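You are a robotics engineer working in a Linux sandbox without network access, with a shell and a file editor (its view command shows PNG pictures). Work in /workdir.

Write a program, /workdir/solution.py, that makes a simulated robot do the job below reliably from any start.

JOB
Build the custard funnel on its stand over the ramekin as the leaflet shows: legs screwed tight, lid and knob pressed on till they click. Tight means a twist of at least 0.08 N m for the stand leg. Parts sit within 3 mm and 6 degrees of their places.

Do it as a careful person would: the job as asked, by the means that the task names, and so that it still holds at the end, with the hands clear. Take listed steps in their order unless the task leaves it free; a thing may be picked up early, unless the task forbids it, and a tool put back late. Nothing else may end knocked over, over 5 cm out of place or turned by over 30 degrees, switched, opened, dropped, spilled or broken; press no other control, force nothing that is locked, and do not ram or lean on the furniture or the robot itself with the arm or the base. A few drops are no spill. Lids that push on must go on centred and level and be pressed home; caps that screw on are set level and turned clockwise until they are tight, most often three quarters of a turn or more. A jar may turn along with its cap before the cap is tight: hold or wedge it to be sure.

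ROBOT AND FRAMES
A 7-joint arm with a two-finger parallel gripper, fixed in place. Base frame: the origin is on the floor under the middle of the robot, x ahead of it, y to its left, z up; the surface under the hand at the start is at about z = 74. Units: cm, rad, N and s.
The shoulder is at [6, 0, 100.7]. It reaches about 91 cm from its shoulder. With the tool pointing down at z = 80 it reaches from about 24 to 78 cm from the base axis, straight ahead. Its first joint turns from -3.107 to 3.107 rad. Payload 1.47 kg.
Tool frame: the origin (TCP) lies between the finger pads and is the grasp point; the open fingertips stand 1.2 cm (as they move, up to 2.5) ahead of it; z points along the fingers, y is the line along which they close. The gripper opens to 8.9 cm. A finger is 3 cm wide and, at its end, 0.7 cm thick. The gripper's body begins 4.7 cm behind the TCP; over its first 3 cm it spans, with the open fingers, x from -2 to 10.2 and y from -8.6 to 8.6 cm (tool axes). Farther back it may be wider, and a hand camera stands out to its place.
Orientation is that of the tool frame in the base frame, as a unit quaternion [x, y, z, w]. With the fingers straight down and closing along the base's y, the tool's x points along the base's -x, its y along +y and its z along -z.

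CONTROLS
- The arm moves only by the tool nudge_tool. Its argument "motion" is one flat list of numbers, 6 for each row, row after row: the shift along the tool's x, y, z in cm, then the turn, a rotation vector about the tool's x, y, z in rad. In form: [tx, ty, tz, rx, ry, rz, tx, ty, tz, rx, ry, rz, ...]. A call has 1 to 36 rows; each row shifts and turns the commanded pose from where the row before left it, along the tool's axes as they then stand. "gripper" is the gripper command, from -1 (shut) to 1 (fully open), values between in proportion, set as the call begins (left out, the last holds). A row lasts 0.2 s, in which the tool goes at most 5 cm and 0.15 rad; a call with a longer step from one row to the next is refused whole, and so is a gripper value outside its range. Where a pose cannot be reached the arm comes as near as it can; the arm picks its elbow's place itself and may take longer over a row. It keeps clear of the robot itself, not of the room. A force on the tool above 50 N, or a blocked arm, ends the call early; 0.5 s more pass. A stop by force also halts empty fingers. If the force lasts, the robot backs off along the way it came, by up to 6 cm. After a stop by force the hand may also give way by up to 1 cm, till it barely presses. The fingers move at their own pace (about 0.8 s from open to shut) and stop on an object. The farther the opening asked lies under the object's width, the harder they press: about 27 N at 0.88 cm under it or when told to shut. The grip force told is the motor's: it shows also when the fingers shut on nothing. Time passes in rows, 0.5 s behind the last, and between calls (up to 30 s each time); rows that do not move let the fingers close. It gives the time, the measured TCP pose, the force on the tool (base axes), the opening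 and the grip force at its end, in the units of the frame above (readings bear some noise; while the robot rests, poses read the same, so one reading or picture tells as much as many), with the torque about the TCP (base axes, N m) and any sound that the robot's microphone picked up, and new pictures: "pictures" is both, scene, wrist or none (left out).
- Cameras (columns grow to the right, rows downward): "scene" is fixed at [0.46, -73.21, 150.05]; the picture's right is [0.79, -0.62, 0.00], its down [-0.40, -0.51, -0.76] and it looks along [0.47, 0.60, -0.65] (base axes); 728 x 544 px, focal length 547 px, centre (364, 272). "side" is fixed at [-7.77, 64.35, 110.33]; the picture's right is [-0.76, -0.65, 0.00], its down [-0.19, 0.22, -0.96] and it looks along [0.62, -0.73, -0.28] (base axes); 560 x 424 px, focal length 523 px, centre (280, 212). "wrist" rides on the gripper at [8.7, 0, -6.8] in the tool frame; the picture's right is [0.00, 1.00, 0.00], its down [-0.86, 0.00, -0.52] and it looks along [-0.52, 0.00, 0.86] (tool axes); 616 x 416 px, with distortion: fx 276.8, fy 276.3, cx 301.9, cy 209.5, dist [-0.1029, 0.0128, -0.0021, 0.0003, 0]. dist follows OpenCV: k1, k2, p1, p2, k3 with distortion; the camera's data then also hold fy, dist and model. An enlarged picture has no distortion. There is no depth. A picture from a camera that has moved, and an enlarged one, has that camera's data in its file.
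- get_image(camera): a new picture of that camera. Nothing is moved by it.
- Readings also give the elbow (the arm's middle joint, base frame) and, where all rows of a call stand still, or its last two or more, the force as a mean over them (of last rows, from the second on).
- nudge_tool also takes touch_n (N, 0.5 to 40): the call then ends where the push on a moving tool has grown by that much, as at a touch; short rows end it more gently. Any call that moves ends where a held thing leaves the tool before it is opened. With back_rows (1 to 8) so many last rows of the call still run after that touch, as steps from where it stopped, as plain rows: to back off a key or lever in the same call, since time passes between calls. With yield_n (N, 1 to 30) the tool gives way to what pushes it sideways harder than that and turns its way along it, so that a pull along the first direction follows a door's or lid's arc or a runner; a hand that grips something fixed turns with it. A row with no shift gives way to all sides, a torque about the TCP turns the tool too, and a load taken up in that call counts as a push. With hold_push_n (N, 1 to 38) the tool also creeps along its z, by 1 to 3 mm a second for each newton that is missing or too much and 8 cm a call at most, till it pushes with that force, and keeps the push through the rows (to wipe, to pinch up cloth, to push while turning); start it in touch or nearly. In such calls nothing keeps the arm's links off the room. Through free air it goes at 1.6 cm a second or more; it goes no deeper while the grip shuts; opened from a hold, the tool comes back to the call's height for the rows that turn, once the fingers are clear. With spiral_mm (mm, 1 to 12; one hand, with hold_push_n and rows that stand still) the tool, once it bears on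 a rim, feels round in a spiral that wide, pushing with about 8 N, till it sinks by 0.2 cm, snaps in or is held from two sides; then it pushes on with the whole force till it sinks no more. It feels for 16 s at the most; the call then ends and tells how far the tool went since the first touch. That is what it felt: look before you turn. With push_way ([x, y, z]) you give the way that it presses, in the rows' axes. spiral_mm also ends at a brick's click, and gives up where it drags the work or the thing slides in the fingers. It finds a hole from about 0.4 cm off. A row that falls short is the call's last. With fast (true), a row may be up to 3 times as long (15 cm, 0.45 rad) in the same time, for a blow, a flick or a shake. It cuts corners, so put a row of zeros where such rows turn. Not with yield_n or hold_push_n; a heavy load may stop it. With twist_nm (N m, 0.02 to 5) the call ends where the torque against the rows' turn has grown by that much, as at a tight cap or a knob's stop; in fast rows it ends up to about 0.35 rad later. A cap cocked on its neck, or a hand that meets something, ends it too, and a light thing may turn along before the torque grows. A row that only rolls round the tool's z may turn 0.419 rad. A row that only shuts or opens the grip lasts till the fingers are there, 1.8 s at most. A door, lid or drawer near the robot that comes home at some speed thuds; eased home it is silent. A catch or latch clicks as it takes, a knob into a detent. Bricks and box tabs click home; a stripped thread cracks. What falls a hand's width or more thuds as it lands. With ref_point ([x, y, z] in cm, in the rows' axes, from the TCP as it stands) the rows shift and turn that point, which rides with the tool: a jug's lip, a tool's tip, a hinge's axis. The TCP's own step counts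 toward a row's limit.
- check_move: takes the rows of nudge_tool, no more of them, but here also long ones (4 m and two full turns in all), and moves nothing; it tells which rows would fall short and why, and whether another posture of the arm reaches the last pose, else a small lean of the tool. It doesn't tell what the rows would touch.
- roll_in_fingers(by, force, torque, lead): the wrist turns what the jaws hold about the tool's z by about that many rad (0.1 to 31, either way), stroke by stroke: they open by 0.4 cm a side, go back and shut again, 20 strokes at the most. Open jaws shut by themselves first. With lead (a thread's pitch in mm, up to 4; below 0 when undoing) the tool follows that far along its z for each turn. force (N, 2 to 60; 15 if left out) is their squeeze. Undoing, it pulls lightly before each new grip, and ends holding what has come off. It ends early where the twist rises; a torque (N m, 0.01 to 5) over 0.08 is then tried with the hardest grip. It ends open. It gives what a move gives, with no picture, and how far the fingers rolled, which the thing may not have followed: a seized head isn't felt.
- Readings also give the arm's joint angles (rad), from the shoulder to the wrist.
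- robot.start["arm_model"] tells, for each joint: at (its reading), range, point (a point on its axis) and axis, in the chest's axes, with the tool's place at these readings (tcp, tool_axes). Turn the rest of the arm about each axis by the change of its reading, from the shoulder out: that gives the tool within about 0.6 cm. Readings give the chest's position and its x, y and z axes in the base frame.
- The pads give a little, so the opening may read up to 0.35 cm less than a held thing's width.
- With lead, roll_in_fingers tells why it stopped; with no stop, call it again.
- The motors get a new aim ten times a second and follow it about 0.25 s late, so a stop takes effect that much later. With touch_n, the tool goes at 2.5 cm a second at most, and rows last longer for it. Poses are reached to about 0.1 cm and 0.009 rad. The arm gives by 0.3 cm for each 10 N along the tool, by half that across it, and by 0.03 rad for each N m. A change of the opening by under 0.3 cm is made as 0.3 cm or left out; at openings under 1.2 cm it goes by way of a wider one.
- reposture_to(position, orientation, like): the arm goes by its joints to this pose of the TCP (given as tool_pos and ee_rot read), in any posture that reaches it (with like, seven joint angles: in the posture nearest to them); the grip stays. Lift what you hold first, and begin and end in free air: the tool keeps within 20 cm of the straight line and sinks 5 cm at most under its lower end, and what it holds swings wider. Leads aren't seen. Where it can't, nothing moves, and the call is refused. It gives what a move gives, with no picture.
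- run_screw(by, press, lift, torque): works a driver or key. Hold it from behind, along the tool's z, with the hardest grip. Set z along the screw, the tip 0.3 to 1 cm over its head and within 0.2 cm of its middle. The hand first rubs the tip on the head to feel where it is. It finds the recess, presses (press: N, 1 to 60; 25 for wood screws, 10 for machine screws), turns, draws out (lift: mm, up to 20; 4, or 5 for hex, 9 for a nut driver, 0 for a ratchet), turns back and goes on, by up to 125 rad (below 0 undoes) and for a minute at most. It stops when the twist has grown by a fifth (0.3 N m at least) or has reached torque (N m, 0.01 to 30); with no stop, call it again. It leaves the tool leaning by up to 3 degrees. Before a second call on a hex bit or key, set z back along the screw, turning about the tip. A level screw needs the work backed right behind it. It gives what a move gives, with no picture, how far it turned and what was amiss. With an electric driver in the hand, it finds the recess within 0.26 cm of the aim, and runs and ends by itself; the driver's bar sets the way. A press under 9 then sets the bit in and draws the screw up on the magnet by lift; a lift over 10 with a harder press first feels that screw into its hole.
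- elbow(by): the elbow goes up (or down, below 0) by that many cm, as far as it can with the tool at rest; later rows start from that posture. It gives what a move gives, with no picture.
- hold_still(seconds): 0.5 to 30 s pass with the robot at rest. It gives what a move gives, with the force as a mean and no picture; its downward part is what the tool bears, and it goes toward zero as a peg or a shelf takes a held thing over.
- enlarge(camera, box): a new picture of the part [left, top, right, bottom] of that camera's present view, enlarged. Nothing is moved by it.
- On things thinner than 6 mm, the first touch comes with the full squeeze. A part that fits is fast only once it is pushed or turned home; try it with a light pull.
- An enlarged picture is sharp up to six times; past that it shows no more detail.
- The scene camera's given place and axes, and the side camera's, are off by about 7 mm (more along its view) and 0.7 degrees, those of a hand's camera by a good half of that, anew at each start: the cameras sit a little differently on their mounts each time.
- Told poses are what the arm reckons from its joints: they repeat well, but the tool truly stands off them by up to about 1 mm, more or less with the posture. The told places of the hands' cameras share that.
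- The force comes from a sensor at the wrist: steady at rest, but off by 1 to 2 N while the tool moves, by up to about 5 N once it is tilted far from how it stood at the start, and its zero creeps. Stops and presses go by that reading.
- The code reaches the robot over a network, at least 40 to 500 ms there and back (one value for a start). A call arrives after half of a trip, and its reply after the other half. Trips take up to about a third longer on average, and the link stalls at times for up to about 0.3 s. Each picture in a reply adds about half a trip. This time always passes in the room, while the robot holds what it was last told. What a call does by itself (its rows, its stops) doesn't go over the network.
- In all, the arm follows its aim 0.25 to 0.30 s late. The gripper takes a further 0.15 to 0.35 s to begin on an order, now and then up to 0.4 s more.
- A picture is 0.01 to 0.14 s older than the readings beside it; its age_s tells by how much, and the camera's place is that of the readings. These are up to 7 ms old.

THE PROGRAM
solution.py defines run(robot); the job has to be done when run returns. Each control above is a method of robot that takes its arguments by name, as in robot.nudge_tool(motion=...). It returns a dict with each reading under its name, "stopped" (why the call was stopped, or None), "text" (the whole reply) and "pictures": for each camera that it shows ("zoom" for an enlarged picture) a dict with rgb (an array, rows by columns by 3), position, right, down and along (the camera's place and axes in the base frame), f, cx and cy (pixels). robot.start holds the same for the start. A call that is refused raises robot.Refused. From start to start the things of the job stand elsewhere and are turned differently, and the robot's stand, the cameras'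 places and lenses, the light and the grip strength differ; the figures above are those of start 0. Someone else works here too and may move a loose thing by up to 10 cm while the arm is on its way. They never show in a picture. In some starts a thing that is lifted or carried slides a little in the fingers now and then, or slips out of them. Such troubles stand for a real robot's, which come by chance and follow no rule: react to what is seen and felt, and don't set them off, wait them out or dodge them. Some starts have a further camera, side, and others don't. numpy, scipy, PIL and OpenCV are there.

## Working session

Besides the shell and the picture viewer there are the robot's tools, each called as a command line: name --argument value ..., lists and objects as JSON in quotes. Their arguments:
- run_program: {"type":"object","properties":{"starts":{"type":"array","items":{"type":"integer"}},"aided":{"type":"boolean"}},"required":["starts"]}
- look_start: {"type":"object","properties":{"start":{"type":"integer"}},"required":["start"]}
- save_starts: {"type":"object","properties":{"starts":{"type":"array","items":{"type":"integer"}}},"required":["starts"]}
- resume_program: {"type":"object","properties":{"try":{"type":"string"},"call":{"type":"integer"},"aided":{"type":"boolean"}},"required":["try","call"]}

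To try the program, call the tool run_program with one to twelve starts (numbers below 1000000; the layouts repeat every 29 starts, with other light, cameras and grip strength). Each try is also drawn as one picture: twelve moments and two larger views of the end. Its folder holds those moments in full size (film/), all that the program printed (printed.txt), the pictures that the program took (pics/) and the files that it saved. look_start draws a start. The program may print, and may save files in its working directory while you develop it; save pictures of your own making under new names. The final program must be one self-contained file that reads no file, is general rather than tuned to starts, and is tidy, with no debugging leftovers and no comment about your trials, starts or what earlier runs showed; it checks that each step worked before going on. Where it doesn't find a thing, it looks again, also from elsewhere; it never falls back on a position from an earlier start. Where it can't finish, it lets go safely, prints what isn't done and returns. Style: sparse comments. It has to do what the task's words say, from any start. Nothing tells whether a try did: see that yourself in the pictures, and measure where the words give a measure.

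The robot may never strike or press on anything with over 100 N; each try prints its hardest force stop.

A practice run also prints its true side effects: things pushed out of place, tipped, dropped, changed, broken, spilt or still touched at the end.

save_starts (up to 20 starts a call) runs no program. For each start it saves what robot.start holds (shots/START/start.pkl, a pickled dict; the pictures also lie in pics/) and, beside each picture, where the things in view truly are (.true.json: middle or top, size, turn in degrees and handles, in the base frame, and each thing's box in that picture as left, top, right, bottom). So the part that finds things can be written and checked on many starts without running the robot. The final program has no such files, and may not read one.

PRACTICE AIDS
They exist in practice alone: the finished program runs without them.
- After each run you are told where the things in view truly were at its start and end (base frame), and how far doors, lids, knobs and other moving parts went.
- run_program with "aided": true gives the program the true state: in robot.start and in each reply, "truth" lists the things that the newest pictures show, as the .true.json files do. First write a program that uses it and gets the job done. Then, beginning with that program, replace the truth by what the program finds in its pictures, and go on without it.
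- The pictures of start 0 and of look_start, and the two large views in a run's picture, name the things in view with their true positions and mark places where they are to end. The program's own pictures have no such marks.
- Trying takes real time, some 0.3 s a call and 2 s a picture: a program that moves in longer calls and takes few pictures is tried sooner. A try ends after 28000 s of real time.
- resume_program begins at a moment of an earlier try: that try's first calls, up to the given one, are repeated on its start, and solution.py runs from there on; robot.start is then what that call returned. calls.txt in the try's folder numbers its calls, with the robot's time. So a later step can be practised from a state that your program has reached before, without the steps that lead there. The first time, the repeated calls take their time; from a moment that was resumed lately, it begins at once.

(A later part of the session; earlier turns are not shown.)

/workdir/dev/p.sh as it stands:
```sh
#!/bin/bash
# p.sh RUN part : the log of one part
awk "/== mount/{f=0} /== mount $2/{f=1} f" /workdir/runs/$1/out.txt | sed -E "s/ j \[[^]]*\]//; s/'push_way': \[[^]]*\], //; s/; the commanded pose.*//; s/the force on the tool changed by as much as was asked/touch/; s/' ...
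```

```bash
cd /workdir; cat src/58_plan.py src/60_job.py
```

```text
# ---------------------------------------------------------------- choosing grips

Hold = namedtuple('Hold', 'cost tool opening contact')
Placing = namedtuple('Placing', 'cost spin lift stroke')
REGRIP = 7.0


def corners_of(boxes):
    return np.array([(b[i], b[j], b[k]) for b in boxes for i in (0, 1) for j in (2, 3) for k in (4, 5)])


def tidy(kind, pose):
    """The pose of a round part, spun so that its y axis is level; of a lying leg, as the jaws will roll it."""
    if KINDS[kind].period and pose.tilt < 0.5:
        return pose
    return Pose(pose.p, rz(bearing(pose.axis)) @ rot([0, pose.tilt, 0]) @ rz(KINDS[kind].period / 2))


def slant_cost(lean):
    return 2 * lean ** 2 + 0.7 * abs(lean)


class Planner(Finder):
    def over_ground(self, P):
        on_tray = np.zeros(len(P), bool)
        for tray in self.trays:
            on_tray |= (abs(tray.pose.inv(P)[:, :2]) < [16.1, 15.1]).all(1)
        return (P[:, 2] - np.where(on_tray, BOARD, TABLE)).min()

    def stand_cloud(self):
        return np.concatenate([t.cloud for t in self.stand.values()])

    def seat(self, name, spin=0.):
        """Where the part belongs."""
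        kind, foot = kind_of(name), self.foot.pose
        if kind == 'leg':
            p = foot(LEG_SPOTS[int(name[-1]) - 1])
        else:
            p = self.stand.get('funnel', self.stand[self.anchor]).middle
        return Pose(at_height(p, TABLE + KINDS[kind].seat), rz(foot.yaw + spin))

    def spins(self, kind):
        if kind == 'bar':
            ahead = (self.leaflet.pose.yaw if self.leaflet else azimuth(self.foot.middle)) - self.foot.pose.yaw
            return min(THIRDS, key=lambda a: abs(wrap(a - ahead, PI))) + np.array([-PI / 2, PI / 2])
        return THIRDS if kind == 'ring' else ROUND

    def placings(self, name, held):
        """The ways to bring a part that is held so to its seat, the best first."""
        kind = kind_of(name)
        spec, grip, found = KINDS[kind], GRIPS[kind], []
        stand = self.stand_cloud()
        others = np.concatenate([t.cloud for t in self.obstacles(name) if t not in self.stand.values()] or [stand[:0]])
        boxes = np.r_[hand_boxes(grip.width)[:8], hand_boxes(grip.opening)]
        for spin in self.spins(kind):
            tool = self.seat(name, spin) @ held.inv
            if lean_of(tool) < 1.3 and reachable(tool) and reachable(tool.shifted((spec.entry - spec.seat + 2) * UP)):
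                for lift in np.arange(0, spec.drop + 0.01, 0.2):
                    gap = gap_to(boxes, tool.shifted(lift * UP), stand)
                    if gap > 0.04:
                        room = gap_to(boxes, tool.shifted(lift * UP), others)
                        cost = 0.1 * abs(polar(tool)[3]) + 0.3 * lift + max(0, 1 - gap) + max(0, 2.5 - room)
                        if room > 0.6:
                            found.append((Placing(cost, spin, lift, 0), polar(tool)[3]))
                        break
        if kind == 'leg':
            headings = np.array([h for _, h in found])
            for i, (placing, heading) in enumerate(found):
                stroke = 0
                while (abs(headings - (heading - stroke - PI / 8)) < 0.15).any():
                    stroke += PI / 8
                found[i] = placing._replace(cost=1.5 - 0.3 * stroke, stroke=stroke), heading
        return sorted(placing for placing, _ in found if kind != 'leg' or placing.stroke > 0.7)

    def approaches(self, kind, pose):
        """Ways to take a part, as (cost, lean against its axis, the spot on it with the tool's axes)."""
        grip = GRIPS[kind]
        ways = {'leg': np.arange(6) * PI / 3, 'ring': THIRDS, 'bar': (-PI / 2, PI / 2)}.get(kind, ROUND)
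        lower = (0, 2, 4.5) if is_fallen_rod(kind, pose) else (0,)
        for way, side, lean, down in product(ways, (1, -1) if grip.radius else (1,), np.arange(-1.7, 1.75, 0.1), lower):
            spot = pose @ Pose(grip.radius * radial(way) + (grip.height - down) * UP, attitude(way + side * PI / 2, lean))
            if abs(spot.R[2, 1]) < 0.25 and lean_of(spot) < 1.05:
                cost = 2 * lean_of(spot) ** 2 + 0.1 * abs(polar(spot)[3]) + 0.2 * (spot.R[2, 0] < -0.15) + 0.1 * down
                yield cost + min(slant_cost(lean), REGRIP), lean, spot

    def reach_for(self, kind, pose, lean, spot):
        """The deepest such grip that keeps the fingertips off the ground, the stand and the part's own ledges."""
        grip, R = GRIPS[kind], spot.R
        low = np.clip(-2.5 * lean, -1, 1) if pose.tilt < 0.5 else np.clip(-2.5 * R[2, 0], -1.2, 1.2)
        pads, stand = np.r_[hand_boxes(grip.width)[[0, 4]], hand_boxes(grip.width + 1.2)[[0, 4]]], self.stand_cloud()
        tips, stand = corners_of(pads), stand[norm(stand - spot.p) < 5]
        for depth in np.arange(grip.depth, 0.12, -0.05):
            contact = np.array([low, 0, fingertip(grip.width) - depth])
            tool = Pose(spot(-contact), R)
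            if (self.over_ground(tool(tips)) > 0.12 and pose.inv(tool(tips))[:, 2].min() > grip.floor - 0.01
                    and gap_to(pads, tool, stand) > 0.05):
                return depth / grip.depth, tool, contact
        return 0, tool, contact

    def choose_hold(self, name, thing):
        kind = kind_of(name)
        grip, pose = GRIPS[kind], tidy(kind, thing.pose)
        near = [t.cloud for t in self.obstacles(name) if t not in self.trays and t is not self.holders.get(name)]
        best, placed, least = None, {}, 0
        for cost, lean, spot in sorted(self.approaches(kind, pose), key=lambda a: a[0]):
            if best and cost + least - 0.2 > best.cost:
                break
            share, tool, contact = self.reach_for(kind, pose, lean, spot)
            body = hand_boxes(grip.opening)[[2, 3, 6, 7, 8, 9, 10, 11]]
            if not (share and reachable(tool) and reachable(tool.shifted(5 * UP))
                    and self.over_ground(tool(corners_of(body))) > 0.6 and gap_to(body, tool, thing.cloud) > 0.2):
                continue
            for opening in (grip.opening, grip.width + 1.0):
                boxes = hand_boxes(opening)
                gaps = np.array([min(gap_to(boxes, tool.shifted(h * UP), P) for h in (0, 4)) for P in near])
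                total = cost + 1.2 * (1 - share) + 0.3 * (opening < grip.opening) + (np.maximum(0, 1 - gaps) ** 2).sum()
                if gaps.min() < -0.15 or best and total > best.cost:
                    continue
                held = tool.inv @ pose
                key = (round(lean, 1), round(held.p[1]), round(norm(held.p)), round(share, 1))
                if key not in placed:
                    placed[key] = min([p.cost for p in self.placings(name, held)],
                                      default=max(0, REGRIP - slant_cost(lean)))
                if not best or total + placed[key] < best.cost:
                    best = Hold(total + placed[key], tool, opening, contact)
                    least = min(placed[key], 0.8)
        if not best:
            raise Trouble('there is no way to take it')
        return best

    def parking(self, name, rest):
        """A roomy place on a board for the held part, resting as it did, but with its top toward the robot."""
        shape, found = self.held.shape, []
        cloud = np.concatenate([t.cloud for t in self.obstacles(name) if t not in self.trays])
        spots = [tray.pose([x, y, 0]) for tray in self.trays for x in (-11, -8, -5) for y in np.arange(-10, 11, 2.5)]
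        for spot in spots:
            for turn in (0, -0.6, 0.6, -1.2, 1.2):
                R = rz(azimuth(spot) + PI + turn - bearing(rest.axis) if rest.tilt > 0.5 else turn) @ rest.R
                pose = Pose(at_height(spot - R @ shape.middle, BOARD - (shape.cloud @ R[2]).min()), R)
                tool = pose @ self.held.pose.inv
                room = norm((cloud - spot)[:, :2]).min() - shape.size / 2
                if reachable(tool) and room > 1.5 and gap_to(self.boxes(), tool, cloud) > 1:
                    found.append((min(room, 9) - 3 * abs(turn) - 0.2 * abs(polar(tool)[0] - 48), pose))
        return best_of(found)[1] or rest
# ---------------------------------------------------------------- the job

PRESSED = ('lid', 'knob')
TIGHT = 0.15


class Builder(Planner):
    def __init__(self, robot):
        super().__init__(robot)
        self.contact, self.rest, self.taken, self.fast = None, None, None, set()

    def holds(self, name):
        width = GRIPS[kind_of(name)].width
        return 0.6 * width < self.arm.width < width + 0.45

    def fetch(self, name):
        arm, thing = self.arm, self.locate(name)
        hold = self.choose_hold(name, thing)
        over = thing.cloud[:, 2].max() + 1.5 - hold.tool(corners_of(hand_boxes(hold.opening)))[:, 2].min()
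        mouth = thing.pose.axis if GRIPS[kind_of(name)].radius else UP
        way_in = [at_height(min(h / max(mouth[2], 0.3), 2.5) * mouth, h) for h in np.linspace(over, 0, int(over / 0.3) + 2)]
        self.travel(hold.tool.shifted(way_in[0]), hold.opening)
        rating, seen = settle(thing, [self.shoot([thing], 0.8)], [0.1, 0.1, 0.01, 0, 0, 0], 0.2, self.covers(thing))
        if rating < SURE:
            raise Trouble('it is no longer where it was')
        tool = hold.tool.shifted(seen.middle - thing.middle)
        if not arm.follow([tool.shifted(d) for d in way_in], touch_n=4):
            raise Trouble('the fingers met something')
        arm.grip(0)
        if not self.holds(name):
            raise Trouble('the fingers missed it')
        slip = (arm.tool.inv @ tool)(hold.contact) - hold.contact
        self.rest, self.contact = tidy('leg', seen.pose) if kind_of(name) == 'leg' else seen.pose, hold.contact
        self.held = self.taken = Thing(seen.shape, (arm.tool.inv @ self.rest).shifted(-slip * EY))
        del self.loose[name]
        arm.rise(0.3)
        if not (arm.follow([tool.shifted(h * UP) for h in np.r_[0.5:1.5:0.15, 1.7:5.3:0.5]], touch_n=6) and self.holds(name)):
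            self.let_go(name)
            raise Trouble('it did not come up')

    def check_grip(self, name):
        """Measures how the part sits in the fingers by now."""
        arm = self.arm
        if not self.holds(name):
            raise Trouble('it slipped out of the fingers')
        taken, last = self.taken.moved(arm.tool), self.held.moved(arm.tool)
        downs = [-UP] + ([-taken.pose.R @ self.rest.R[2]] if self.rest.tilt > 0.5 else [])
        guesses = [(0, taken), (0.04, last)] + [(0.03 + 0.01 * slide, taken.moved(Pose(slide * down)))
                                                for down in downs for slide in np.arange(0.4, 3, 0.4)]
        shots, found, play = [arm.shoot([last], 0.8)], [], max(0.04, 0.004 * last.shape.radius ** 2)
        for doubt, guess in guesses:
            rating, guess = settle(guess, shots, [play, play, 0.15 if doubt else 0.08, 0.03, 0.03, 0.08],
                                   0.2 + play, frame=Pose(arm.tool(self.contact)))
            found.append((rating - doubt, guess))
        rating, best = best_of(found)
        if rating < SURE - 0.04:
            raise Trouble('it is not to be made out in the fingers')
        self.held = best.moved(arm.tool.inv)

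    def tool_at(self, name, spin, height):
        """The tool's pose with the held part that far over its seat, and in line with the rod where there is one."""
        spec, seat = KINDS[kind_of(name)], self.seat(name, spin)
        if 'plunger' in self.stand:
            aside = at_height(self.stand['plunger'].pose(14.9 * UP) - seat.p, 0)
            seat = seat.shifted(aside * np.clip(height / (spec.entry - spec.seat - 1), 0, 1))
        return seat.shifted(height * UP) @ self.held.pose.inv

    def line_up(self, name, attempt):
        """Brings the held part over its place, with the stand in sight."""
        spec = KINDS[kind_of(name)]
        low = spec.entry - spec.seat + 1
        high = max(t.cloud[:, 2].max() for t in self.stand.values()) + 3.5 - TABLE - spec.seat
        for height in (max(high, low + 2), low):
            options = self.placings(name, self.held.pose)
            if not options:
                self.set_down(name, self.parking(name, self.rest))
                raise Trouble('it needs another grip')
            if height > low:
                placing = options[min(attempt, len(options) - 1)]
                self.travel(self.tool_at(name, placing.spin, height))
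            else:
                placing = min(options, key=lambda p: abs(wrap(p.spin - placing.spin)))
                if not self.arm.line(self.tool_at(name, placing.spin, height), 0.5, touch_n=5):
                    raise Trouble('it met something')
            if not self.track_stand([self.shoot([self.stand[self.anchor]], 1)]):
                here, was = self.arm.tool, self.foot.middle
                self.search_stand()
                if height == low or norm(self.foot.middle - was) > 0.5:
                    raise Trouble('the stand has been moved')
                self.travel(here)
            self.check_grip(name)
        return placing

    def lower(self, name, placing):
        """Feels the part down to its seat, or as far as the fingers can go; where it sticks, tries round about."""
        arm, spec = self.arm, KINDS[kind_of(name)]
        height, end = spec.entry - spec.seat, placing.lift or -0.5
        arm.line(self.tool_at(name, placing.spin, height))
        for k in range(20):
            aside = 0.08 * np.sqrt(k) * radial(2.4 * k)
            arm.follow([self.tool_at(name, placing.spin, h).shifted(aside)
                        for h in np.linspace(height, end, int((height - end) / 0.13) + 2)], touch_n=3)
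            height = self.held.moved(arm.tool).pose.p[2] - TABLE - spec.seat
            if not self.holds(name):
                raise Trouble('it slipped out of the fingers')
            if kind_of(name) == 'leg' and height < 0.15:
                raise Trouble('it missed its socket')
            if height < placing.lift + spec.slack:
                return
            height += 0.45
            arm.rise(0.45)
        raise Trouble('it does not go down')

    def let_go(self, name):
        self.loose[name], self.held = self.held.moved(self.arm.tool), None
        self.arm.grip(GRIPS[kind_of(name)].opening)

    def set_down(self, name, pose):
        tool = pose @ self.held.pose.inv
        self.travel(tool.shifted(7 * UP))
        self.arm.line(tool.shifted(-0.3 * UP), 0.2, touch_n=3)
        self.let_go(name)

    def deliver(self, name, attempt):
        arm, kind = self.arm, kind_of(name)
        placing = self.line_up(name, attempt)
        clicks = arm.clicks
        self.lower(name, placing)
        if kind == 'leg':
            self.start_thread(placing.stroke)
        if kind in PRESSED and not placing.lift:
            arm.line(arm.tool.shifted(-3.2 * UP), 0.08, touch_n=24)
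        if kind in PRESSED and arm.clicks > clicks:
            self.fast.add(name)
            off = self.held.moved(arm.tool).middle - self.stand['ring'].middle
            arm.line(arm.tool.shifted(-at_height(off, 0)), 0.1, touch_n=5)
        self.let_go(name)

    # ---- fastening

    def turn(self, about, by, step, twist):
        """Turns clockwise about an upright axis, pushing down; True if that much more twist ended it."""
        arm = self.arm
        arm.follow([arm.tool.turned(rz(-a), about) for a in np.linspace(0, by, int(by / step) + 2)[1:]],
                   push_way=(-arm.tool.R[2]).tolist(), hold_push_n=4, twist_nm=twist)
        return 'torque' in (arm.stopped or '')

    def start_thread(self, stroke):
        arm = self.arm
        self.turn(self.held.moved(arm.tool).pose(12 * UP), stroke, 0.14, 0.08 + 0.12 * lean_of(arm.tool))
        arm.rise(0.25)
        if arm.rise(0.9, stride=0.06, touch_n=4):
            raise Trouble('the thread did not take')

    def tighten(self, slack):
        arm = self.arm
        for _ in range(4):
            if not self.turn(arm.tool.p, 0.25, 0.015, max(0.04, TIGHT - (slack - arm.torque[2]))):
                return False
            if arm.torque[2] < slack + 0.015:
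                return True

    def screw(self, name):
        """Turns a leg whose thread has taken, stroke by stroke, till it is tight."""
        arm = self.arm
        top = at_height(self.loose[name].pose(12 * UP), TABLE + 15.2)
        for _ in range(9):
            flat = self.loose[name].pose.yaw + PI / 2 - azimuth(top)
            heading = 2.65 - (2.65 - flat) % (PI / 3)
            tool = Pose(top, attitude(azimuth(top) + heading))
            if norm(arm.tool.p - top) > 2.5:
                self.travel(tool.shifted(6 * UP), GRIPS['leg'].opening)
            else:
                if lean_of(arm.tool) > 0.04:
                    arm.line(Pose(top, attitude(azimuth(top) + polar(arm.tool)[3])))
                arm.spin(polar(arm.tool)[3] - heading)
            if not arm.line(tool, 0.4, touch_n=5):
                raise Trouble('the fingers met something')
            slack = arm.torque[2]
            arm.grip(0)
            if not self.holds(name):
                raise Trouble('it is not between the fingers')
            self.held = self.loose[name].moved(arm.tool.inv)
            if self.turn(arm.tool.p, min(4.85, heading + 2.4), 0.14, 0.05) and self.tighten(slack):
                self.fast.add(name)
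            self.let_go(name)
            if name in self.fast:
                return
        raise Trouble('it does not get tight')

    def press(self, name):
        """Presses a part that sits on the rod home with the fingertips."""
        arm, thing, clicks = self.arm, self.loose[name], self.arm.clicks
        width, top = (4.4, 0.95) if name == 'lid' else (0, 3.0)
        tool = Pose(thing.pose(top * UP) + fingertip(width) * UP, attitude(azimuth(thing.middle)))
        self.travel(tool.shifted(6 * UP), width)
        arm.line(tool.shifted(0.5 * UP), 0.4, touch_n=4)
        arm.line(tool.shifted(-3.2 * UP), 0.08, touch_n=32)
        if arm.clicks > clicks:
            self.fast.add(name)

    # ---- checking

    def inspect(self, name):
        """Looks at the part on the stand; how far over its seat it sits, or None if it is not on there."""
        kind, let_go = kind_of(name), self.loose[name]
        seated = Thing(let_go.shape, self.seat(name, let_go.pose.yaw - self.foot.pose.yaw))
        self.loose[name] = seated
        self.arm.rise(4)
        if kind == 'spring':
            shots = self.look_at([seated], attitude(azimuth(seated.middle), 0.29), 1, 0.17)
        else:
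            shots = self.look_at([seated, self.stand[self.anchor]], self.facing(seated), 1)
        if kind != 'spring' and not self.track_stand(shots, 0.5):
            del self.loose[name]
            self.search_stand()
            self.loose[name] = Thing(seated.shape, self.seat(name, let_go.pose.yaw - self.foot.pose.yaw))
            raise Trouble('the stand has been moved')
        for other, spread in (('funnel', [0.1, 0.1, 0, 0, 0, 0]), ('plunger', [0.05, 0.05, 0, 0.02, 0.02, 0])):
            if other in self.stand:
                thing = self.stand[other]
                rating, thing = settle(thing, shots, spread, 0.25, self.covers(thing), Pose(thing.pose.p))
                if rating > SURE:
                    self.stand[other] = thing
        covers, seat = self.covers(seated), self.seat(name, let_go.pose.yaw - self.foot.pose.yaw)
        home, high = (settle(Thing(seated.shape, pose), shots, [0.2, 0.2, 0.2, 0.04, 0.04, 0.05], 0.3, covers)
                      for pose in (seat, let_go.pose))
        rating, thing = high if high[0] > home[0] + 0.1 else home
        if rating < SURE:
            return None
        self.loose[name] = thing
        aside = norm((thing.middle - seat.p)[:2]) > (0.6 if 'plunger' in self.stand or kind == 'plunger' else 0.28)
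        turned = kind == 'bar' and abs(wrap(thing.pose.yaw - self.foot.pose.yaw - self.spins(kind)[0], PI)) > 0.08
        askew = thing.shape.size > 8 and thing.pose.tilt > 0.09
        return None if aside or turned or askew else thing.pose.p[2] - seat.p[2]

    def back_off(self, name):
        """After a trouble: notes a lost part, and gets the hand into free air."""
        arm = self.arm
        if not self.held and arm.width < GRIPS[kind_of(name)].opening - 0.3:
            arm.grip(GRIPS[kind_of(name)].opening)
        arm.rise(np.clip(108 - arm.tool.p[2], 0, 9), stride=1.5)
        if self.held and not self.holds(name):
            self.let_go(name)
            last = self.loose[name]
            self.loose[name] = Thing(last.shape, stance(last.shape, BOARD).shifted(at_height(last.middle, 0)))
        arm.unwind(109 + self.hang(arm.tool))

    def mount(self, name):
        kind, placed, tries = kind_of(name), False, 0
        for _ in range(10):
            try:
                if not placed:
                    if self.held and tries == 3:
                        self.set_down(name, self.rest)
                        self.arm.rise(5)
                        self.search_stand()
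                    if not self.held:
                        tries = 0
                        self.fetch(name)
                    tries += 1
                    self.deliver(name, tries - 1)
                    placed = True
                    if kind == 'leg':
                        self.screw(name)
                height = self.inspect(name)
                if height is None or height > KINDS[kind].slack:
                    placed = name in self.fast
                    raise Trouble('it is not in its place')
                if name in self.fast or kind not in (*PRESSED, 'leg'):
                    self.stand[name] = self.loose.pop(name)
                    return
                (self.screw if kind == 'leg' else self.press)(name)
            except Trouble as trouble:
                print(f'{name}: {trouble}')
                self.back_off(name)
        if self.held:
            self.set_down(name, self.rest)
        raise Trouble(f'the {name} could not be fitted')

    def withdraw(self):
        arm = self.arm
        arm.line(within_reach(Pose(at_height(arm.tool.p, max(arm.tool.p[2], 110)), arm.tool.R)), width=8.9)


def run(robot):
    builder = Builder(robot)
    try:
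        builder.survey()
        for name in STEPS:
            builder.mount(name)
        print('The funnel is built.')
    except (Trouble, robot.Refused) as trouble:
        print(f'Stopped: {trouble}. Not done:', ', '.join(name for name in STEPS if name not in builder.stand))
    builder.withdraw()
```

```bash
cd /workdir; ls runs/027_start151; W=150 dev/p.sh 027_start151 bar | head -90
```

```text
calls.txt
film
film.png
log.pkl
out.txt
pics
printed.txt
solution.py
states.pkl
== mount bar call 408
 #409 t1036.8 n17 {g1.0} [44.86 -37.15 85.99] F [0.5 -0.5 -0.1] Mz -0.02 w 8.88 
 #411 t1039.5 n6 {g1.0} [35.03 -45.06 85.93] F [0.4 -0.5 0.1] Mz 0.0 w 8.88 
 settle bar 0.67 [42.28 -44.05 76.26] by [-0.03 -0.05 0.06] 
 settle bar 0.67 [42.28 -44.05 76.26] by [-0.03 -0.05 0.06] 
 settle bar 0.20 [40.77 -41.6 73.48] by [-0.28 0.16 -1.02] 
 settle bar 0.67 [42.27 -44.05 76.26] by [-0. -0. -0.] 
 > examine bar 0 
 > choose_hold bar cost 1.20 lean 0.00 head -0.72 open 3.6 contact [-0. 0. 1.54]
 #413 t1044.3 n8 {g-0.19} [42.29 -44.02 80.77] F [0.8 -0.6 0.2] Mz -0.01 w 3.59 
 settle bar 0.70 [42.27 -44.07 76.26] by [-0. -0.02 -0.] 
 #415 t1048.0 n11 {'touch_n': 4} [42.28 -44.04 77.79] F [0.5 -0.2 0.1] Mz -0.01 w 3.59 
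 #416 t1049.8 n1 {g-1.0} [42.27 -44.04 77.79] F [0.5 -0.4 0.2] Mz -0.01 w 1.81 
 #417 t1050.9 n1 [42.25 -44.05 78.1] F [0.3 -0.4 -0.1] Mz -0.01 w 1.81 
 #418 t1054.8 n15 {'touch_n': 6} [42.29 -44.03 83.06] F [0.5 -0.4 -0.1] Mz -0.01 w 1.81 
 > fetch bar 
 #419 t1059.7 n19 [41.5 -15.61 101.78] F [0.6 -0.5 0.] Mz 0.0 w 1.81 
 > track_stand True 0.58 [41.72 -15.71 89.86] -6.5 
 > check_grip bar by [-0.06 0.01 -0.11] 
 #422 t1063.3 n6 {'touch_n': 5} [41.9 -15.65 100.09] F [0.4 -0.6 0.1] Mz -0.02 w 1.81 
 > track_stand True 0.57 [41.73 -15.69 89.86] -6.5 
 > check_grip bar by [-0.01 0.07 -0.14] 
 > line_up bar 0 [1.18 1.57 0.6 0.]
 #425 t1065.8 n1 [41.8 -15.71 99.17] F [0.8 -0.7 -0.3] Mz 0.0 w 1.81 
 #426 t1070.7 n20 {'touch_n': 3} [41.88 -15.65 96.71] F [1. -1.2 0.4] Mz 0.0 w 1.81 
 > lower bar 
 #427 t1072.2 n1 {g-0.19} [41.89 -15.7 96.73] F [0.7 -0.5 0.] Mz -0.01 w 3.59 
 #428 t1073.5 n2 [41.85 -15.7 100.69] F [0.5 -0.4 -0.4] Mz -0.02 w 3.59 
 #429 t1077.0 n12 {g1.0} [39.87 -8.79 101.92] F [0.6 -0.6 -0.1] Mz -0.01 w 8.88 
 #431 t1079.5 n5 {g1.0} [35.63 -18.87 101.93] F [0.7 -0.6 -0.1] Mz -0.01 w 8.88 
 > track_stand 0.5 True 0.59 [41.74 -15.73 89.86] -6.5 
 settle funnel 0.72 [41.72 -15.69 86.61] by [-0.01 0.01 0.] 
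 settle plunger 0.34 [41.76 -15.79 88.72] by [0.02 -0.03 0.] 
 settle bar 0.63 [41.87 -15.74 94.43] by [0.14 -0.04 0.03] 
 settle bar 0.63 [41.87 -15.74 94.44] by [0.06 -0.16 -0.5] 
 > inspect bar None
!! bar: it is not in its place
 #433 t1082.8 n7 [35.59 -18.83 107.98] F [0.5 -0.4 0.1] Mz -0.02 w 8.88 
 #434 t1084.0 n1 {g1.0} [35.94 -19.96 104.19] F [0.8 -0.5 -0.1] Mz -0.01 w 8.88 
 #436 t1086.7 n6 {g1.0} [41.01 -8.42 104.16] F [0.4 -0.5 -0.3] Mz -0.01 w 8.88 
 settle bar 0.60 [41.85 -15.74 94.45] by [-0.02 0. 0.02] 
 settle bar 0.64 [41.86 -15.74 94.47] by [0.01 -0. 0.02] 
 > examine bar 0 
 > choose_hold bar cost 2.17 lean 0.00 head -1.14 open 3.6 contact [-0. 0. 2.09]
 #438 t1092.7 n11 {g-0.19} [41.89 -15.75 98.94] F [0.2 -0.4 -0.3] Mz -0.01 w 3.59 
 settle bar 0.68 [41.84 -15.71 94.47] by [-0.02 0.03 -0.] 
 #440 t1096.0 n9 {'touch_n': 4} [41.84 -15.76 96.52] F [0.4 -0.5 0.1] Mz 0.0 w 3.59 
 #441 t1097.5 n1 {g-1.0} [41.85 -15.77 96.56] F [0.5 -0.4 0.4] Mz -0.01 w 1.81 
 #442 t1098.7 n1 [41.84 -15.74 96.9] F [0.6 -0.5 -0.2] Mz -0.01 w 1.81 
 #443 t1102.5 n15 {'touch_n': 6} [41.82 -15.68 101.74] F [0.4 -0.3 -0.1] Mz -0.02 w 1.81 
 > fetch bar 
 #444 t1103.7 n1 [41.77 -15.76 102.5] F [0.8 -0.5 -0.3] Mz -0.01 w 1.81 
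 > track_stand True 0.60 [41.74 -15.72 89.86] -6.5 
 > check_grip bar by [-0.04 -0.01 -0.03] 
 #447 t1107.3 n6 {'touch_n': 5} [41.91 -15.74 100.45] F [0.3 -0.7 -0.2] Mz -0.01 w 1.81 
 > track_stand True 0.59 [41.72 -15.68 89.86] -6.5 
 > check_grip bar by [-0.04 0.05 0.02] 
 > line_up bar 0 [0.97 1.57 0.2 0.]
 #450 t1109.9 n1 [41.83 -15.85 99.54] F [0.9 -0.5 0.] Mz -0.02 w 1.81 
 #451 t1115.4 n23 {'touch_n': 3} [41.71 -15.71 96.61] F [0.7 -0.6 0.1] Mz -0.01 w 1.81 
 > lower bar 
 #452 t1116.9 n1 {g-0.19} [41.72 -15.71 96.62] F [0.7 -0.6 0.1] Mz -0.01 w 3.59 
 #453 t1118.2 n2 [41.74 -15.71 100.62] F [0.6 -0.6 0.3] Mz -0.01 w 3.59 
 #454 t1122.7 n13 {g1.0} [35.59 -18.86 101.83] F [0.8 -0.6 0.] Mz -0.01 w 8.88 
 #456 t1125.2 n5 {g1.0} [39.86 -8.83 101.91] F [0.5 -0.5 0.2] Mz -0.01 w 8.88 
 > track_stand 0.5 True 0.56 [41.71 -15.73 89.86] -6.5 
 settle funnel 0.72 [41.7 -15.69 86.61] by [0. 0. 0.] 
 settle plunger 0.32 [41.7 -15.76 88.72] by [-0.04 0.02 -0.] 
 settle bar 0.61 [41.65 -15.66 94.44] by [-0.05 0.03 0.04] 
 settle bar 0.61 [41.65 -15.66 94.45] by [0.03 -0.07 -0.07] 
 > inspect bar 0.044526717074518274
 > mount bar 
```

```bash
cd /workdir; W=150 dev/p.sh 027_start134 strainer | head -90
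```

```text
== mount strainer call 278
 #279 t723.6 n17 {g1.0} [43.15 8.17 86.96] F [0. -0.1 -0.2] Mz 0.02 w 8.84 
 #281 t726.2 n6 {g1.0} [43.79 -4.86 87.01] F [-0.1 -0.1 -0.1] Mz 0.01 w 8.84 
 settle strainer 0.62 [47.28 2.12 76.73] by [0.1 0.3 0.07] 
 settle strainer 0.62 [47.28 2.12 76.73] by [0.1 0.05 0.07] 
 settle strainer 0.05 [48.42 -0.39 76.73] by [-0.01 0.04 0.07] 
 settle strainer 0.62 [47.28 2.12 76.73] by [0. 0. 0.] 
 > examine strainer 0 
 > choose_hold strainer cost 0.71 lean 0.00 head 0.19 open 4.8 contact [-0. 0. 1.4]
 #283 t730.8 n5 {g0.07} [47.26 2.05 82.26] F [-0.3 -0.1 0.1] Mz 0.01 w 4.84 
 settle strainer 0.65 [47.25 2.14 76.72] by [-0.03 0.02 -0.01] 
 #285 t734.6 n12 {'touch_n': 4} [47.3 2.13 79.18] F [-0.3 0.1 -0.2] Mz 0.02 w 4.84 
 #286 t736.6 n1 {g-1.0} [47.31 2.13 79.2] F [-0.2 0. 0.2] Mz 0.02 w 3.04 
 #287 t737.6 n1 [47.32 2.11 79.49] F [-0.2 0.1 -0.2] Mz 0.0 w 3.04 
 #288 t741.5 n15 {'touch_n': 6} [47.2 2.13 84.28] F [-0.3 -0.1 -0.5] Mz 0.02 w 3.04 
 > fetch strainer 
 #289 t746.6 n20 [46.15 32.85 104.18] F [-0.3 -0.1 -0.2] Mz 0.01 w 3.04 
 > track_stand True 0.62 [45.98 32.82 89.87] 46.5 
 > check_grip strainer by [-0.03 0.01 -0.01] 
 #292 t750.5 n7 {'touch_n': 5} [46.14 32.87 102.2] F [-0.3 -0.1 -0.2] Mz 0.02 w 3.04 
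 > track_stand True 0.61 [45.97 32.82 89.87] 46.5 
 > check_grip strainer by [-0.01 0.04 -0.02] 
 > line_up strainer 0 [0.75 5.89 0. 0.]
 #295 t752.9 n1 [46.16 32.89 101.13] F [-0.3 0.2 -0.3] Mz 0.02 w 3.04 
 #296 t761.0 n36 {'touch_n': 3} [46.14 32.8 96.65] F [-0.5 0. -0.2] Mz 0.03 w 3.04 
 #297 t762.4 n36 {'touch_n': 3} [46.18 32.84 96.52] F [-0.5 -0.1 0.3] Mz 0.03 w 3.04 ["stopped in row 3: touch
 #298 t763.4 n1 [46.12 32.85 96.97] F [-0.3 -0.1 -0.3] Mz 0.02 w 3.04 
 #299 t765.9 n36 {'touch_n': 3} [46.13 32.95 96.5] F [-0.4 -0.4 0.6] Mz 0.01 w 3.04 ["stopped in row 8: touch
 #300 t767.0 n1 [46.05 32.93 96.96] F [-0.6 -0.2 -0.3] Mz 0.02 w 3.04 
 #301 t769.2 n36 {'touch_n': 3} [46.2 32.72 96.55] F [-0.7 -0.1 0.3] Mz 0.03 w 3.04 ["stopped in row 7: touch
 #302 t770.2 n1 [46.19 32.69 96.95] F [-0.4 -0.2 -0.4] Mz 0.02 w 3.04 
 #303 t772.6 n36 {'touch_n': 3} [46.22 32.95 96.49] F [-0.3 -0.1 0.5] Mz 0.02 w 3.04 ["stopped in row 8: touch
 #304 t773.7 n1 [46.2 32.96 96.91] F [-0.3 -0.1 -0.3] Mz 0.02 w 3.04 
 #305 t775.9 n36 {'touch_n': 3} [45.98 32.86 96.49] F [-0.2 -0.2 0.5] Mz 0.03 w 3.04 ["stopped in row 7: touch
 #306 t777.0 n1 [45.97 32.85 96.96] F [-0.5 0.1 -0.3] Mz 0.02 w 3.04 
 #307 t779.2 n36 {'touch_n': 3} [46.27 32.75 96.5] F [-0.7 -0.3 0.5] Mz 0.03 w 3.04 ["stopped in row 7: touch
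 #308 t780.2 n1 [46.26 32.72 96.99] F [-0.4 0. -0.3] Mz 0.03 w 3.04 
 #309 t782.5 n36 {'touch_n': 3} [46.09 33.1 96.54] F [-0.4 -0.1 0.4] Mz 0.02 w 3.04 ["stopped in row 7: touch
 #310 t783.6 n1 [46.08 33.06 96.93] F [-0.2 -0.1 -0.4] Mz 0.03 w 3.04 
 #311 t786.0 n36 {'touch_n': 3} [46.04 32.64 96.5] F [-0.5 -0.1 0.4] Mz 0.02 w 3.04 ["stopped in row 8: touch
 #312 t787.1 n1 [46. 32.62 96.96] F [-0.2 0.1 -0.4] Mz 0.03 w 3.04 
 #313 t789.4 n36 {'touch_n': 3} [46.39 32.93 96.54] F [-0.1 -0.3 0.9] Mz 0.02 w 3.04 ["stopped in row 8: touch
 #314 t790.5 n1 [46.38 32.93 96.95] F [-0.1 -0.1 -0.4] Mz 0.03 w 3.04 
 #315 t792.7 n36 {'touch_n': 3} [45.85 32.96 96.51] F [-0.3 -0.4 0.7] Mz 0.01 w 3.04 ["stopped in row 7: touch
 #316 t793.8 n1 [45.84 32.98 96.93] F [-0.5 -0.1 -0.2] Mz 0.02 w 3.04 
 #317 t796.0 n36 {'touch_n': 3} [46.27 32.57 96.52] F [-0.1 0.1 0.5] Mz 0.03 w 3.04 ["stopped in row 7: touch
 #318 t797.1 n1 [46.26 32.56 96.94] F [-0.1 -0.1 -0.3] Mz 0.02 w 3.04 
 #319 t799.2 n36 {'touch_n': 3} [46.2 33.14 96.49] F [-0.3 -0.1 0.5] Mz 0.02 w 3.04 ["stopped in row 7: touch
 #320 t800.3 n1 [46.17 33.15 96.92] F [-0.3 -0.3 -0.6] Mz 0.02 w 3.04 
 #321 t802.7 n36 {'touch_n': 3} [45.93 32.64 96.5] F [-0.3 -0.1 0.5] Mz 0.02 w 3.04 ["stopped in row 8: touch
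 #322 t803.8 n1 [45.93 32.66 96.96] F [-0.2 -0.1 -0.4] Mz 0.01 w 3.04 
 #323 t806.0 n36 {'touch_n': 3} [46.42 32.76 96.52] F [-0.3 0. 0.8] Mz 0.01 w 3.04 ["stopped in row 7: touch
 #324 t807.1 n1 [46.37 32.76 96.97] F [-0.4 0. -0.3] Mz 0.01 w 3.04 
 #325 t809.4 n36 {'touch_n': 3} [45.97 33.09 96.55] F [-0.6 -0.2 0.6] Mz 0.03 w 3.04 ["stopped in row 7: touch
 #326 t810.4 n1 [45.97 33.12 96.95] F [-0.3 0. -0.3] Mz 0.02 w 3.04 
 #327 t812.8 n36 {'touch_n': 3} [46.09 32.55 96.52] F [-0.3 0. 0.2] Mz 0.03 w 3.04 ["stopped in row 8: touch
 #328 t813.9 n1 [46.05 32.54 97.] F [-0.3 -0.1 -0.3] Mz 0.02 w 3.04 
 #329 t816.0 n36 {'touch_n': 3} [46.43 33.04 96.52] F [-0.3 -0.1 0.7] Mz 0.02 w 3.04 ["stopped in row 6: touch
 #330 t817.2 n1 [46.44 33.03 96.89] F [-0.2 -0.1 0.] Mz 0.01 w 3.04 
 #331 t819.8 n36 {'touch_n': 3} [45.8 32.92 96.53] F [-0.4 -0.2 0.6] Mz 0.02 w 3.04 ["stopped in row 8: touch
 #332 t820.8 n1 [45.78 32.9 96.92] F [-0.3 -0.1 -0.4] Mz 0.02 w 3.04 
 #333 t823.4 n36 {'touch_n': 3} [46.37 32.6 96.5] F [-0.3 0. 0.5] Mz 0.03 w 3.04 ["stopped in row 8: touch
 #334 t824.4 n1 [46.35 32.58 96.92] F [-0.5 -0.2 -0.2] Mz 0.02 w 3.04 
 #335 t826.8 n36 {'touch_n': 3} [46.14 33.21 96.56] F [-0.5 -0.2 0.5] Mz 0.02 w 3.04 ["stopped in row 8: touch
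 #336 t827.9 n1 [46.12 33.21 96.95] F [-0.2 -0.1 -0.1] Mz 0.02 w 3.04 
!! strainer: it does not go down
 #337 t830.5 n9 [46.07 33.15 105.98] F [-0.2 0. -0.2] Mz 0.03 w 3.04 
 #338 t832.8 n6 [46.2 32.88 104.19] F [-0.3 -0.2 -0.1] Mz 0.02 w 3.04 
 > track_stand True 0.57 [45.97 32.83 89.87] 46.5 
 > check_grip strainer by [-0.02 -0.03 0.] 
 #341 t836.8 n7 {'touch_n': 5} [46.23 32.81 102.2] F [-0.5 -0.1 -0.2] Mz 0.02 w 3.04 
 > track_stand True 0.58 [45.98 32.83 89.87] 46.5 
 > check_grip strainer by [0. -0.01 0.01] 
 > line_up strainer 1 [0.77 5.5 0. 0.]
 #344 t839.4 n1 [46.12 32.93 101.15] F [-0.3 0. 0.] Mz 0.02 w 3.04 
 #345 t847.6 n36 {'touch_n': 3} [46.22 32.89 96.61] F [-0.4 -0.2 -0.2] Mz 0.02 w 3.04 
 #346 t855.1 n36 {'touch_n': 3} [46.07 32.83 92.6] F [-0.7 -0.4 0.6] Mz 0.02 w 3.04 ["stopped in row 34: touch
 > lower strainer 
 #347 t856.6 n1 {g0.07} [46.08 32.83 92.61] F [-0.2 0. 0.2] Mz 0.02 w 4.84 
 #348 t858.6 n2 [46.11 32.83 96.57] F [-0.2 -0.1 0.1] Mz 0.03 w 4.84 
 #349 t861.2 n8 {g1.0} [46.3 25.75 98.07] F [0.2 -0.2 -0.1] Mz 0.03 w 8.84 
 #351 t863.5 n5 {g1.0} [39.02 34.47 98.12] F [-0.3 -0.1 0.] Mz 0.02 w 8.84 
 > track_stand 0.5 True 0.57 [46. 32.85 89.87] 46.5 
 settle funnel 0.69 [46.02 32.86 86.64] by [0. -0. 0.] 
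 settle plunger 0.47 [46.07 32.88 88.71] by [0.02 -0. -0.] 
 settle strainer 0.44 [46.02 32.87 90.12] by [0. 0.02 0.16] 
 settle strainer 0.44 [46.02 32.87 90.12] by [0.06 0.02 0.01] 
 > inspect strainer 0.15606232351321125
 > mount strainer 
```

```bash
cd /workdir; for r in runs/027_* runs/025_*; do n=$(basename $r); echo "== $n"; W=120 dev/p.sh $n strainer | grep -E "touch_n': 3|settle funnel|!!" | sed -E "s/\{'touch_n': 3\}//; s/Mz.*w [0-9.]+//" | awk 'NR<=5 || /settle|!!/' ; done
```

```text
== 027_start132
 #297 t705.7 n36  [48.16 -8.2 96.41] F [-0.1 -1. 0.]  
 #298 t713.2 n36  [48.17 -8.15 92.5] F [-0.5 -1. 0.] : touch
 settle funnel 0.68 [48.08 -8.25 86.63] by [0.04 -0. 0.] 
== 027_start133
 #297 t737.0 n36  [47.99 19.78 96.53] F [-0.5 -0.6 0.3]  
 #298 t744.5 n36  [48. 19.75 92.54] F [-0.6 -0.4 1.2] : touch
 settle funnel 0.64 [47.96 19.79 86.62] by [0.01 -0.06 0.] 
== 027_start134
 #296 t761.0 n36  [46.14 32.8 96.65] F [-0.5 0. -0.2]  
 #297 t762.4 n36  [46.18 32.84 96.52] F [-0.5 -0.1 0.3] : touch
 #299 t765.9 n36  [46.13 32.95 96.5] F [-0.4 -0.4 0.6] : touch
 #301 t769.2 n36  [46.2 32.72 96.55] F [-0.7 -0.1 0.3] : touch
 #303 t772.6 n36  [46.22 32.95 96.49] F [-0.3 -0.1 0.5] : touch
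!! strainer: it does not go down
 settle funnel 0.69 [46.02 32.86 86.64] by [0. -0. 0.] 
== 027_start135
 #303 t681.8 n36  [57.22 30.78 96.42] F [0. -0.4 0.8]  
 #304 t682.9 n36  [57.17 30.84 96.31] F [-0.2 -0.4 1.2] : touch
 #306 t691.9 n36  [57.03 30.85 92.35] F [0.1 -0.3 1.3] : touch
 settle funnel 0.59 [57.09 30.93 86.6] by [0.01 -0.05 0.] 
== 027_start145
 #298 t697.8 n36  [48.01 -10.55 96.71] F [-0.3 -0.9 -0.7]  
 #299 t699.2 n36  [47.99 -10.61 96.63] F [-0.3 -0.8 -0.7] : touch
 #301 t702.2 n36  [48.03 -10.6 96.61] F [-0.4 -0.9 -0.4] : touch
 #303 t705.2 n36  [48.03 -10.76 96.66] F [-0.4 -0.5 0.3] : touch
 #305 t708.4 n36  [48.11 -10.52 96.63] F [-0.6 -0.8 0.2] : touch
 settle funnel 0.63 [47.92 -10.55 86.61] by [-0.02 0.04 0.] 
== 027_start147
 #313 t718.4 n36  [54.18 -2.18 96.54] F [0. -0.1 0.5]  
 #314 t720.0 n36  [54.1 -2.21 96.43] F [-0.2 0. 1.] : touch
 #316 t723.0 n36  [54.1 -2.11 96.5] F [-0.5 -0.2 1.3] : touch
 #318 t725.9 n36  [54.22 -2.31 96.53] F [-0.5 -0.1 1.4] : touch
 #320 t728.8 n36  [54.29 -2.06 96.52] F [-0.4 0.3 1.1] : touch
 settle funnel 0.67 [54.02 -2.15 86.63] by [-0.11 -0.03 0.] 
== 027_start149
 #321 t764.0 n36  [34.41 -18.23 96.45] F [-0.1 0.2 -0.4]  
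 #322 t771.3 n36  [34.45 -18.28 92.46] F [-0.9 0.4 -0.1] : touch
 settle funnel 0.64 [34.35 -18.29 86.6] by [0.05 -0.02 0.] 
== 027_start151
 #325 t825.8 n36  [41.79 -16. 96.5] F [0.3 -0.8 0.1]  
 #326 t833.5 n36  [41.74 -15.87 92.52] F [-0.1 -0.5 0.7] : touch
 settle funnel 0.64 [41.73 -15.83 86.61] by [0. -0. 0.] 
== 027_start152
 #304 t693.2 n36  [40.31 -10.14 96.48] F [-0.2 -0.1 -0.6]  
 #305 t694.7 n36  [40.4 -10.2 96.37] F [-0.3 0. -0.5] : touch
 #307 t703.8 n36  [40.34 -10.13 92.5] F [-0.2 -0.1 0.4] : touch
 settle funnel 0.61 [40.26 -10.15 86.65] by [0.02 0.01 0.] 
== 027_start155
 #304 t697.6 n36  [46.15 -17.18 96.45] F [-0.1 -0.1 0.]  
 #305 t699.1 n36  [46.05 -17.16 96.32] F [-0.5 -0.2 0.3] : touch
 #307 t702.0 n36  [46.08 -17.16 96.33] F [-0.3 0.2 0.4] : touch
 #309 t704.9 n36  [46.11 -17.35 96.38] F [-0.4 0. 0.8] : touch
 #311 t708.0 n36  [46.16 -17.08 96.29] F [-0.7 -0.2 0.7] : touch
 settle funnel 0.65 [45.96 -16.89 86.57] by [-0.11 0.1 0.] 
== 027_start156
 #298 t738.8 n36  [41.28 -9.99 96.57] F [0.5 -0.4 -0.1]  
 #299 t740.5 n36  [41.24 -9.9 96.39] F [0.3 0.2 0.5] : touch
 #301 t743.8 n36  [41.24 -9.85 96.43] F [0.1 0.1 0.6] : touch
 #303 t747.1 n36  [41.28 -10.06 96.39] F [0.4 -0.1 0.5] : touch
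 #305 t750.3 n36  [41.34 -9.78 96.34] F [0. -0.2 0.6] : touch
!! strainer: it does not go down
 settle funnel 0.65 [41.15 -9.79 86.63] by [0.02 -0.02 0.] 
== 027_start72
 #297 t663.8 n36  [51.71 27.4 96.47] F [0.2 -0.4 0.]  
 #298 t665.6 n36  [51.6 27.31 96.22] F [0. -0.3 0.] : touch
 #300 t668.5 n36  [51.57 27.35 96.24] F [0.4 -0.4 0.5] : touch
 #302 t671.4 n36  [51.62 27.26 96.18] F [-0.3 -0.5 0.8] : touch
 #304 t673.6 n36  [51.64 27.44 96.44] F [0.1 -0.2 0.4] : touch
 settle funnel 0.59 [51.39 27.12 86.6] by [-0.16 -0.08 0.] 
== 025_start118
== 025_start120
== 025_start122
== 025_start123
== 025_start127
== 025_start128
== 025_start129
== 025_start131
```

```bash
cd /workdir; W=150 dev/p.sh 027_start156 strainer | grep -vE "n1 \[" | sed -n 14,70p
```

```text
 #290 t720.8 n15 {'touch_n': 6} [42.55 -28.33 84.3] F [0.2 -0.3 -0.1] Mz -0.02 w 3.0 
 > fetch strainer 
 #291 t725.3 n17 [41.14 -9.89 103.94] F [0.3 -0.4 -0.1] Mz -0.02 w 3.0 
 > track_stand True 0.60 [41.08 -9.84 89.91] -141.8 
 > check_grip strainer by [-0.06 -0.09 -0.02] 
 #294 t728.6 n6 {'touch_n': 5} [41.26 -9.85 102.11] F [0.4 -0.3 -0.2] Mz -0.01 w 3.0 
 > track_stand True 0.58 [41.1 -9.85 89.91] -141.9 
 > check_grip strainer by [0.05 0.09 -0.03] 
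 > line_up strainer 0 [0.73 4.71 0. 0.]
 #298 t738.8 n36 {'touch_n': 3} [41.28 -9.99 96.57] F [0.5 -0.4 -0.1] Mz -0.01 w 3.0 
 #299 t740.5 n36 {'touch_n': 3} [41.24 -9.9 96.39] F [0.3 0.2 0.5] Mz -0.02 w 3.0 ["stopped in row 5: touch
 #301 t743.8 n36 {'touch_n': 3} [41.24 -9.85 96.43] F [0.1 0.1 0.6] Mz -0.01 w 3.0 ["stopped in row 8: touch
 #303 t747.1 n36 {'touch_n': 3} [41.28 -10.06 96.39] F [0.4 -0.1 0.5] Mz -0.02 w 3.0 ["stopped in row 8: touch
 #305 t750.3 n36 {'touch_n': 3} [41.34 -9.78 96.34] F [0. -0.2 0.6] Mz -0.01 w 3.0 ["stopped in row 7: touch
 #307 t753.5 n36 {'touch_n': 3} [41.11 -9.93 96.38] F [0.3 -0.2 0.8] Mz -0.01 w 3.0 ["stopped in row 7: touch
 #309 t756.6 n36 {'touch_n': 3} [41.4 -10.02 96.4] F [0.3 -0.3 0.3] Mz -0.02 w 3.0 ["stopped in row 7: touch
 #311 t759.6 n36 {'touch_n': 3} [41.14 -9.68 96.41] F [0.5 -0.2 0.4] Mz -0.01 w 3.0 ["stopped in row 6: touch
 #313 t763.0 n36 {'touch_n': 3} [41.22 -10.09 96.37] F [-0.2 -0.2 0.1] Mz -0.01 w 3.0 ["stopped in row 8: touch
 #315 t766.1 n36 {'touch_n': 3} [41.53 -9.86 96.42] F [-0.2 0. 0.7] Mz -0.02 w 3.0 ["stopped in row 7: touch
 #317 t769.3 n36 {'touch_n': 3} [41.04 -9.78 96.4] F [0.5 -0.2 0.7] Mz -0.01 w 3.0 ["stopped in row 7: touch
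 #319 t772.4 n36 {'touch_n': 3} [41.36 -10.17 96.38] F [0.7 -0.1 0.2] Mz -0.01 w 3.0 ["stopped in row 7: touch
 #321 t775.7 n36 {'touch_n': 3} [41.36 -9.6 96.43] F [0.3 -0.4 0.3] Mz -0.01 w 3.0 ["stopped in row 8: touch
 #323 t779.0 n36 {'touch_n': 3} [41.02 -10.04 96.42] F [0.7 -0.1 1.1] Mz -0.01 w 3.0 ["stopped in row 8: touch
 #325 t782.4 n36 {'touch_n': 3} [41.51 -9.93 96.38] F [0.2 -0.2 0.1] Mz -0.02 w 3.0 ["stopped in row 8: touch
 #327 t785.4 n36 {'touch_n': 3} [41.07 -9.6 96.43] F [0.6 -0.3 0.5] Mz -0.01 w 3.0 ["stopped in row 6: touch
 #329 t788.7 n36 {'touch_n': 3} [41.26 -10.23 96.39] F [0.4 -0.4 0.5] Mz -0.01 w 3.0 ["stopped in row 7: touch
 #331 t792.0 n36 {'touch_n': 3} [41.55 -9.69 96.41] F [0.5 -0.2 0.4] Mz -0.01 w 3.0 ["stopped in row 7: touch
 #333 t795.2 n36 {'touch_n': 3} [40.86 -9.87 96.41] F [0.4 -0.2 0.3] Mz -0.01 w 3.0 ["stopped in row 7: touch
 #335 t798.3 n36 {'touch_n': 3} [41.58 -10.14 96.44] F [0.3 0. 0.] Mz -0.01 w 3.0 ["stopped in row 6: touch
 #337 t801.6 n36 {'touch_n': 3} [41.19 -9.56 96.4] F [0.5 -0.2 0.4] Mz -0.01 w 3.0 ["stopped in row 7: touch
!! strainer: it does not go down
 #339 t805.2 n9 [41.18 -9.51 105.9] F [0.3 0.1 -0.4] Mz -0.02 w 3.0 
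 #340 t807.5 n6 [41.32 -9.92 104.05] F [0.6 -0.3 -0.2] Mz -0.02 w 3.0 
 > track_stand True 0.58 [41.09 -9.85 89.91] -141.7 
 > check_grip strainer by [-0.06 -0.08 0.07] 
 #343 t811.1 n7 {'touch_n': 5} [41.3 -9.77 102.02] F [0.2 -0.3 0.] Mz -0.02 w 3.0 
 > track_stand True 0.59 [41.08 -9.84 89.91] -141.6 
 > check_grip strainer by [-0.01 -0.02 -0.02] 
 > line_up strainer 1 [0.74 5.11 0. 0.]
 #347 t821.4 n36 {'touch_n': 3} [41.45 -9.73 96.51] F [0.6 0.2 -0.2] Mz -0.02 w 3.0 
 #348 t828.9 n36 {'touch_n': 3} [41.32 -9.69 92.48] F [0.5 -0.3 0.1] Mz -0.01 w 3.0 ["stopped in row 33: touch
 > lower strainer 
 #349 t830.5 n1 {g0.07} [41.32 -9.69 92.48] F [0.6 -0.3 -0.1] Mz -0.01 w 4.8 
 #350 t831.7 n2 [41.27 -9.68 96.58] F [0.4 -0.2 0.1] Mz -0.02 w 4.8 
 #351 t833.4 n4 {g1.0} [39. -2.88 99.35] F [0.4 -0.4 -0.1] Mz -0.01 w 8.88 
 #353 t835.9 n6 {g1.0} [36.14 -15.49 100.85] F [0.3 -0.4 -0.3] Mz -0.02 w 8.88 
 > track_stand 0.5 True 0.56 [41.11 -9.83 89.91] -141.8 
 settle funnel 0.65 [41.15 -9.79 86.63] by [0.02 -0.02 0.] 
 settle plunger 0.40 [41.19 -9.82 88.7] by [0.03 -0.02 -0.] 
 settle strainer 0.39 [41.16 -9.78 90.23] by [0.01 0.01 0.27] 
 settle strainer 0.39 [41.16 -9.77 90.25] by [0.03 -0.01 0.16] 
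 > inspect strainer 0.2674226422921606
 > mount strainer 
```

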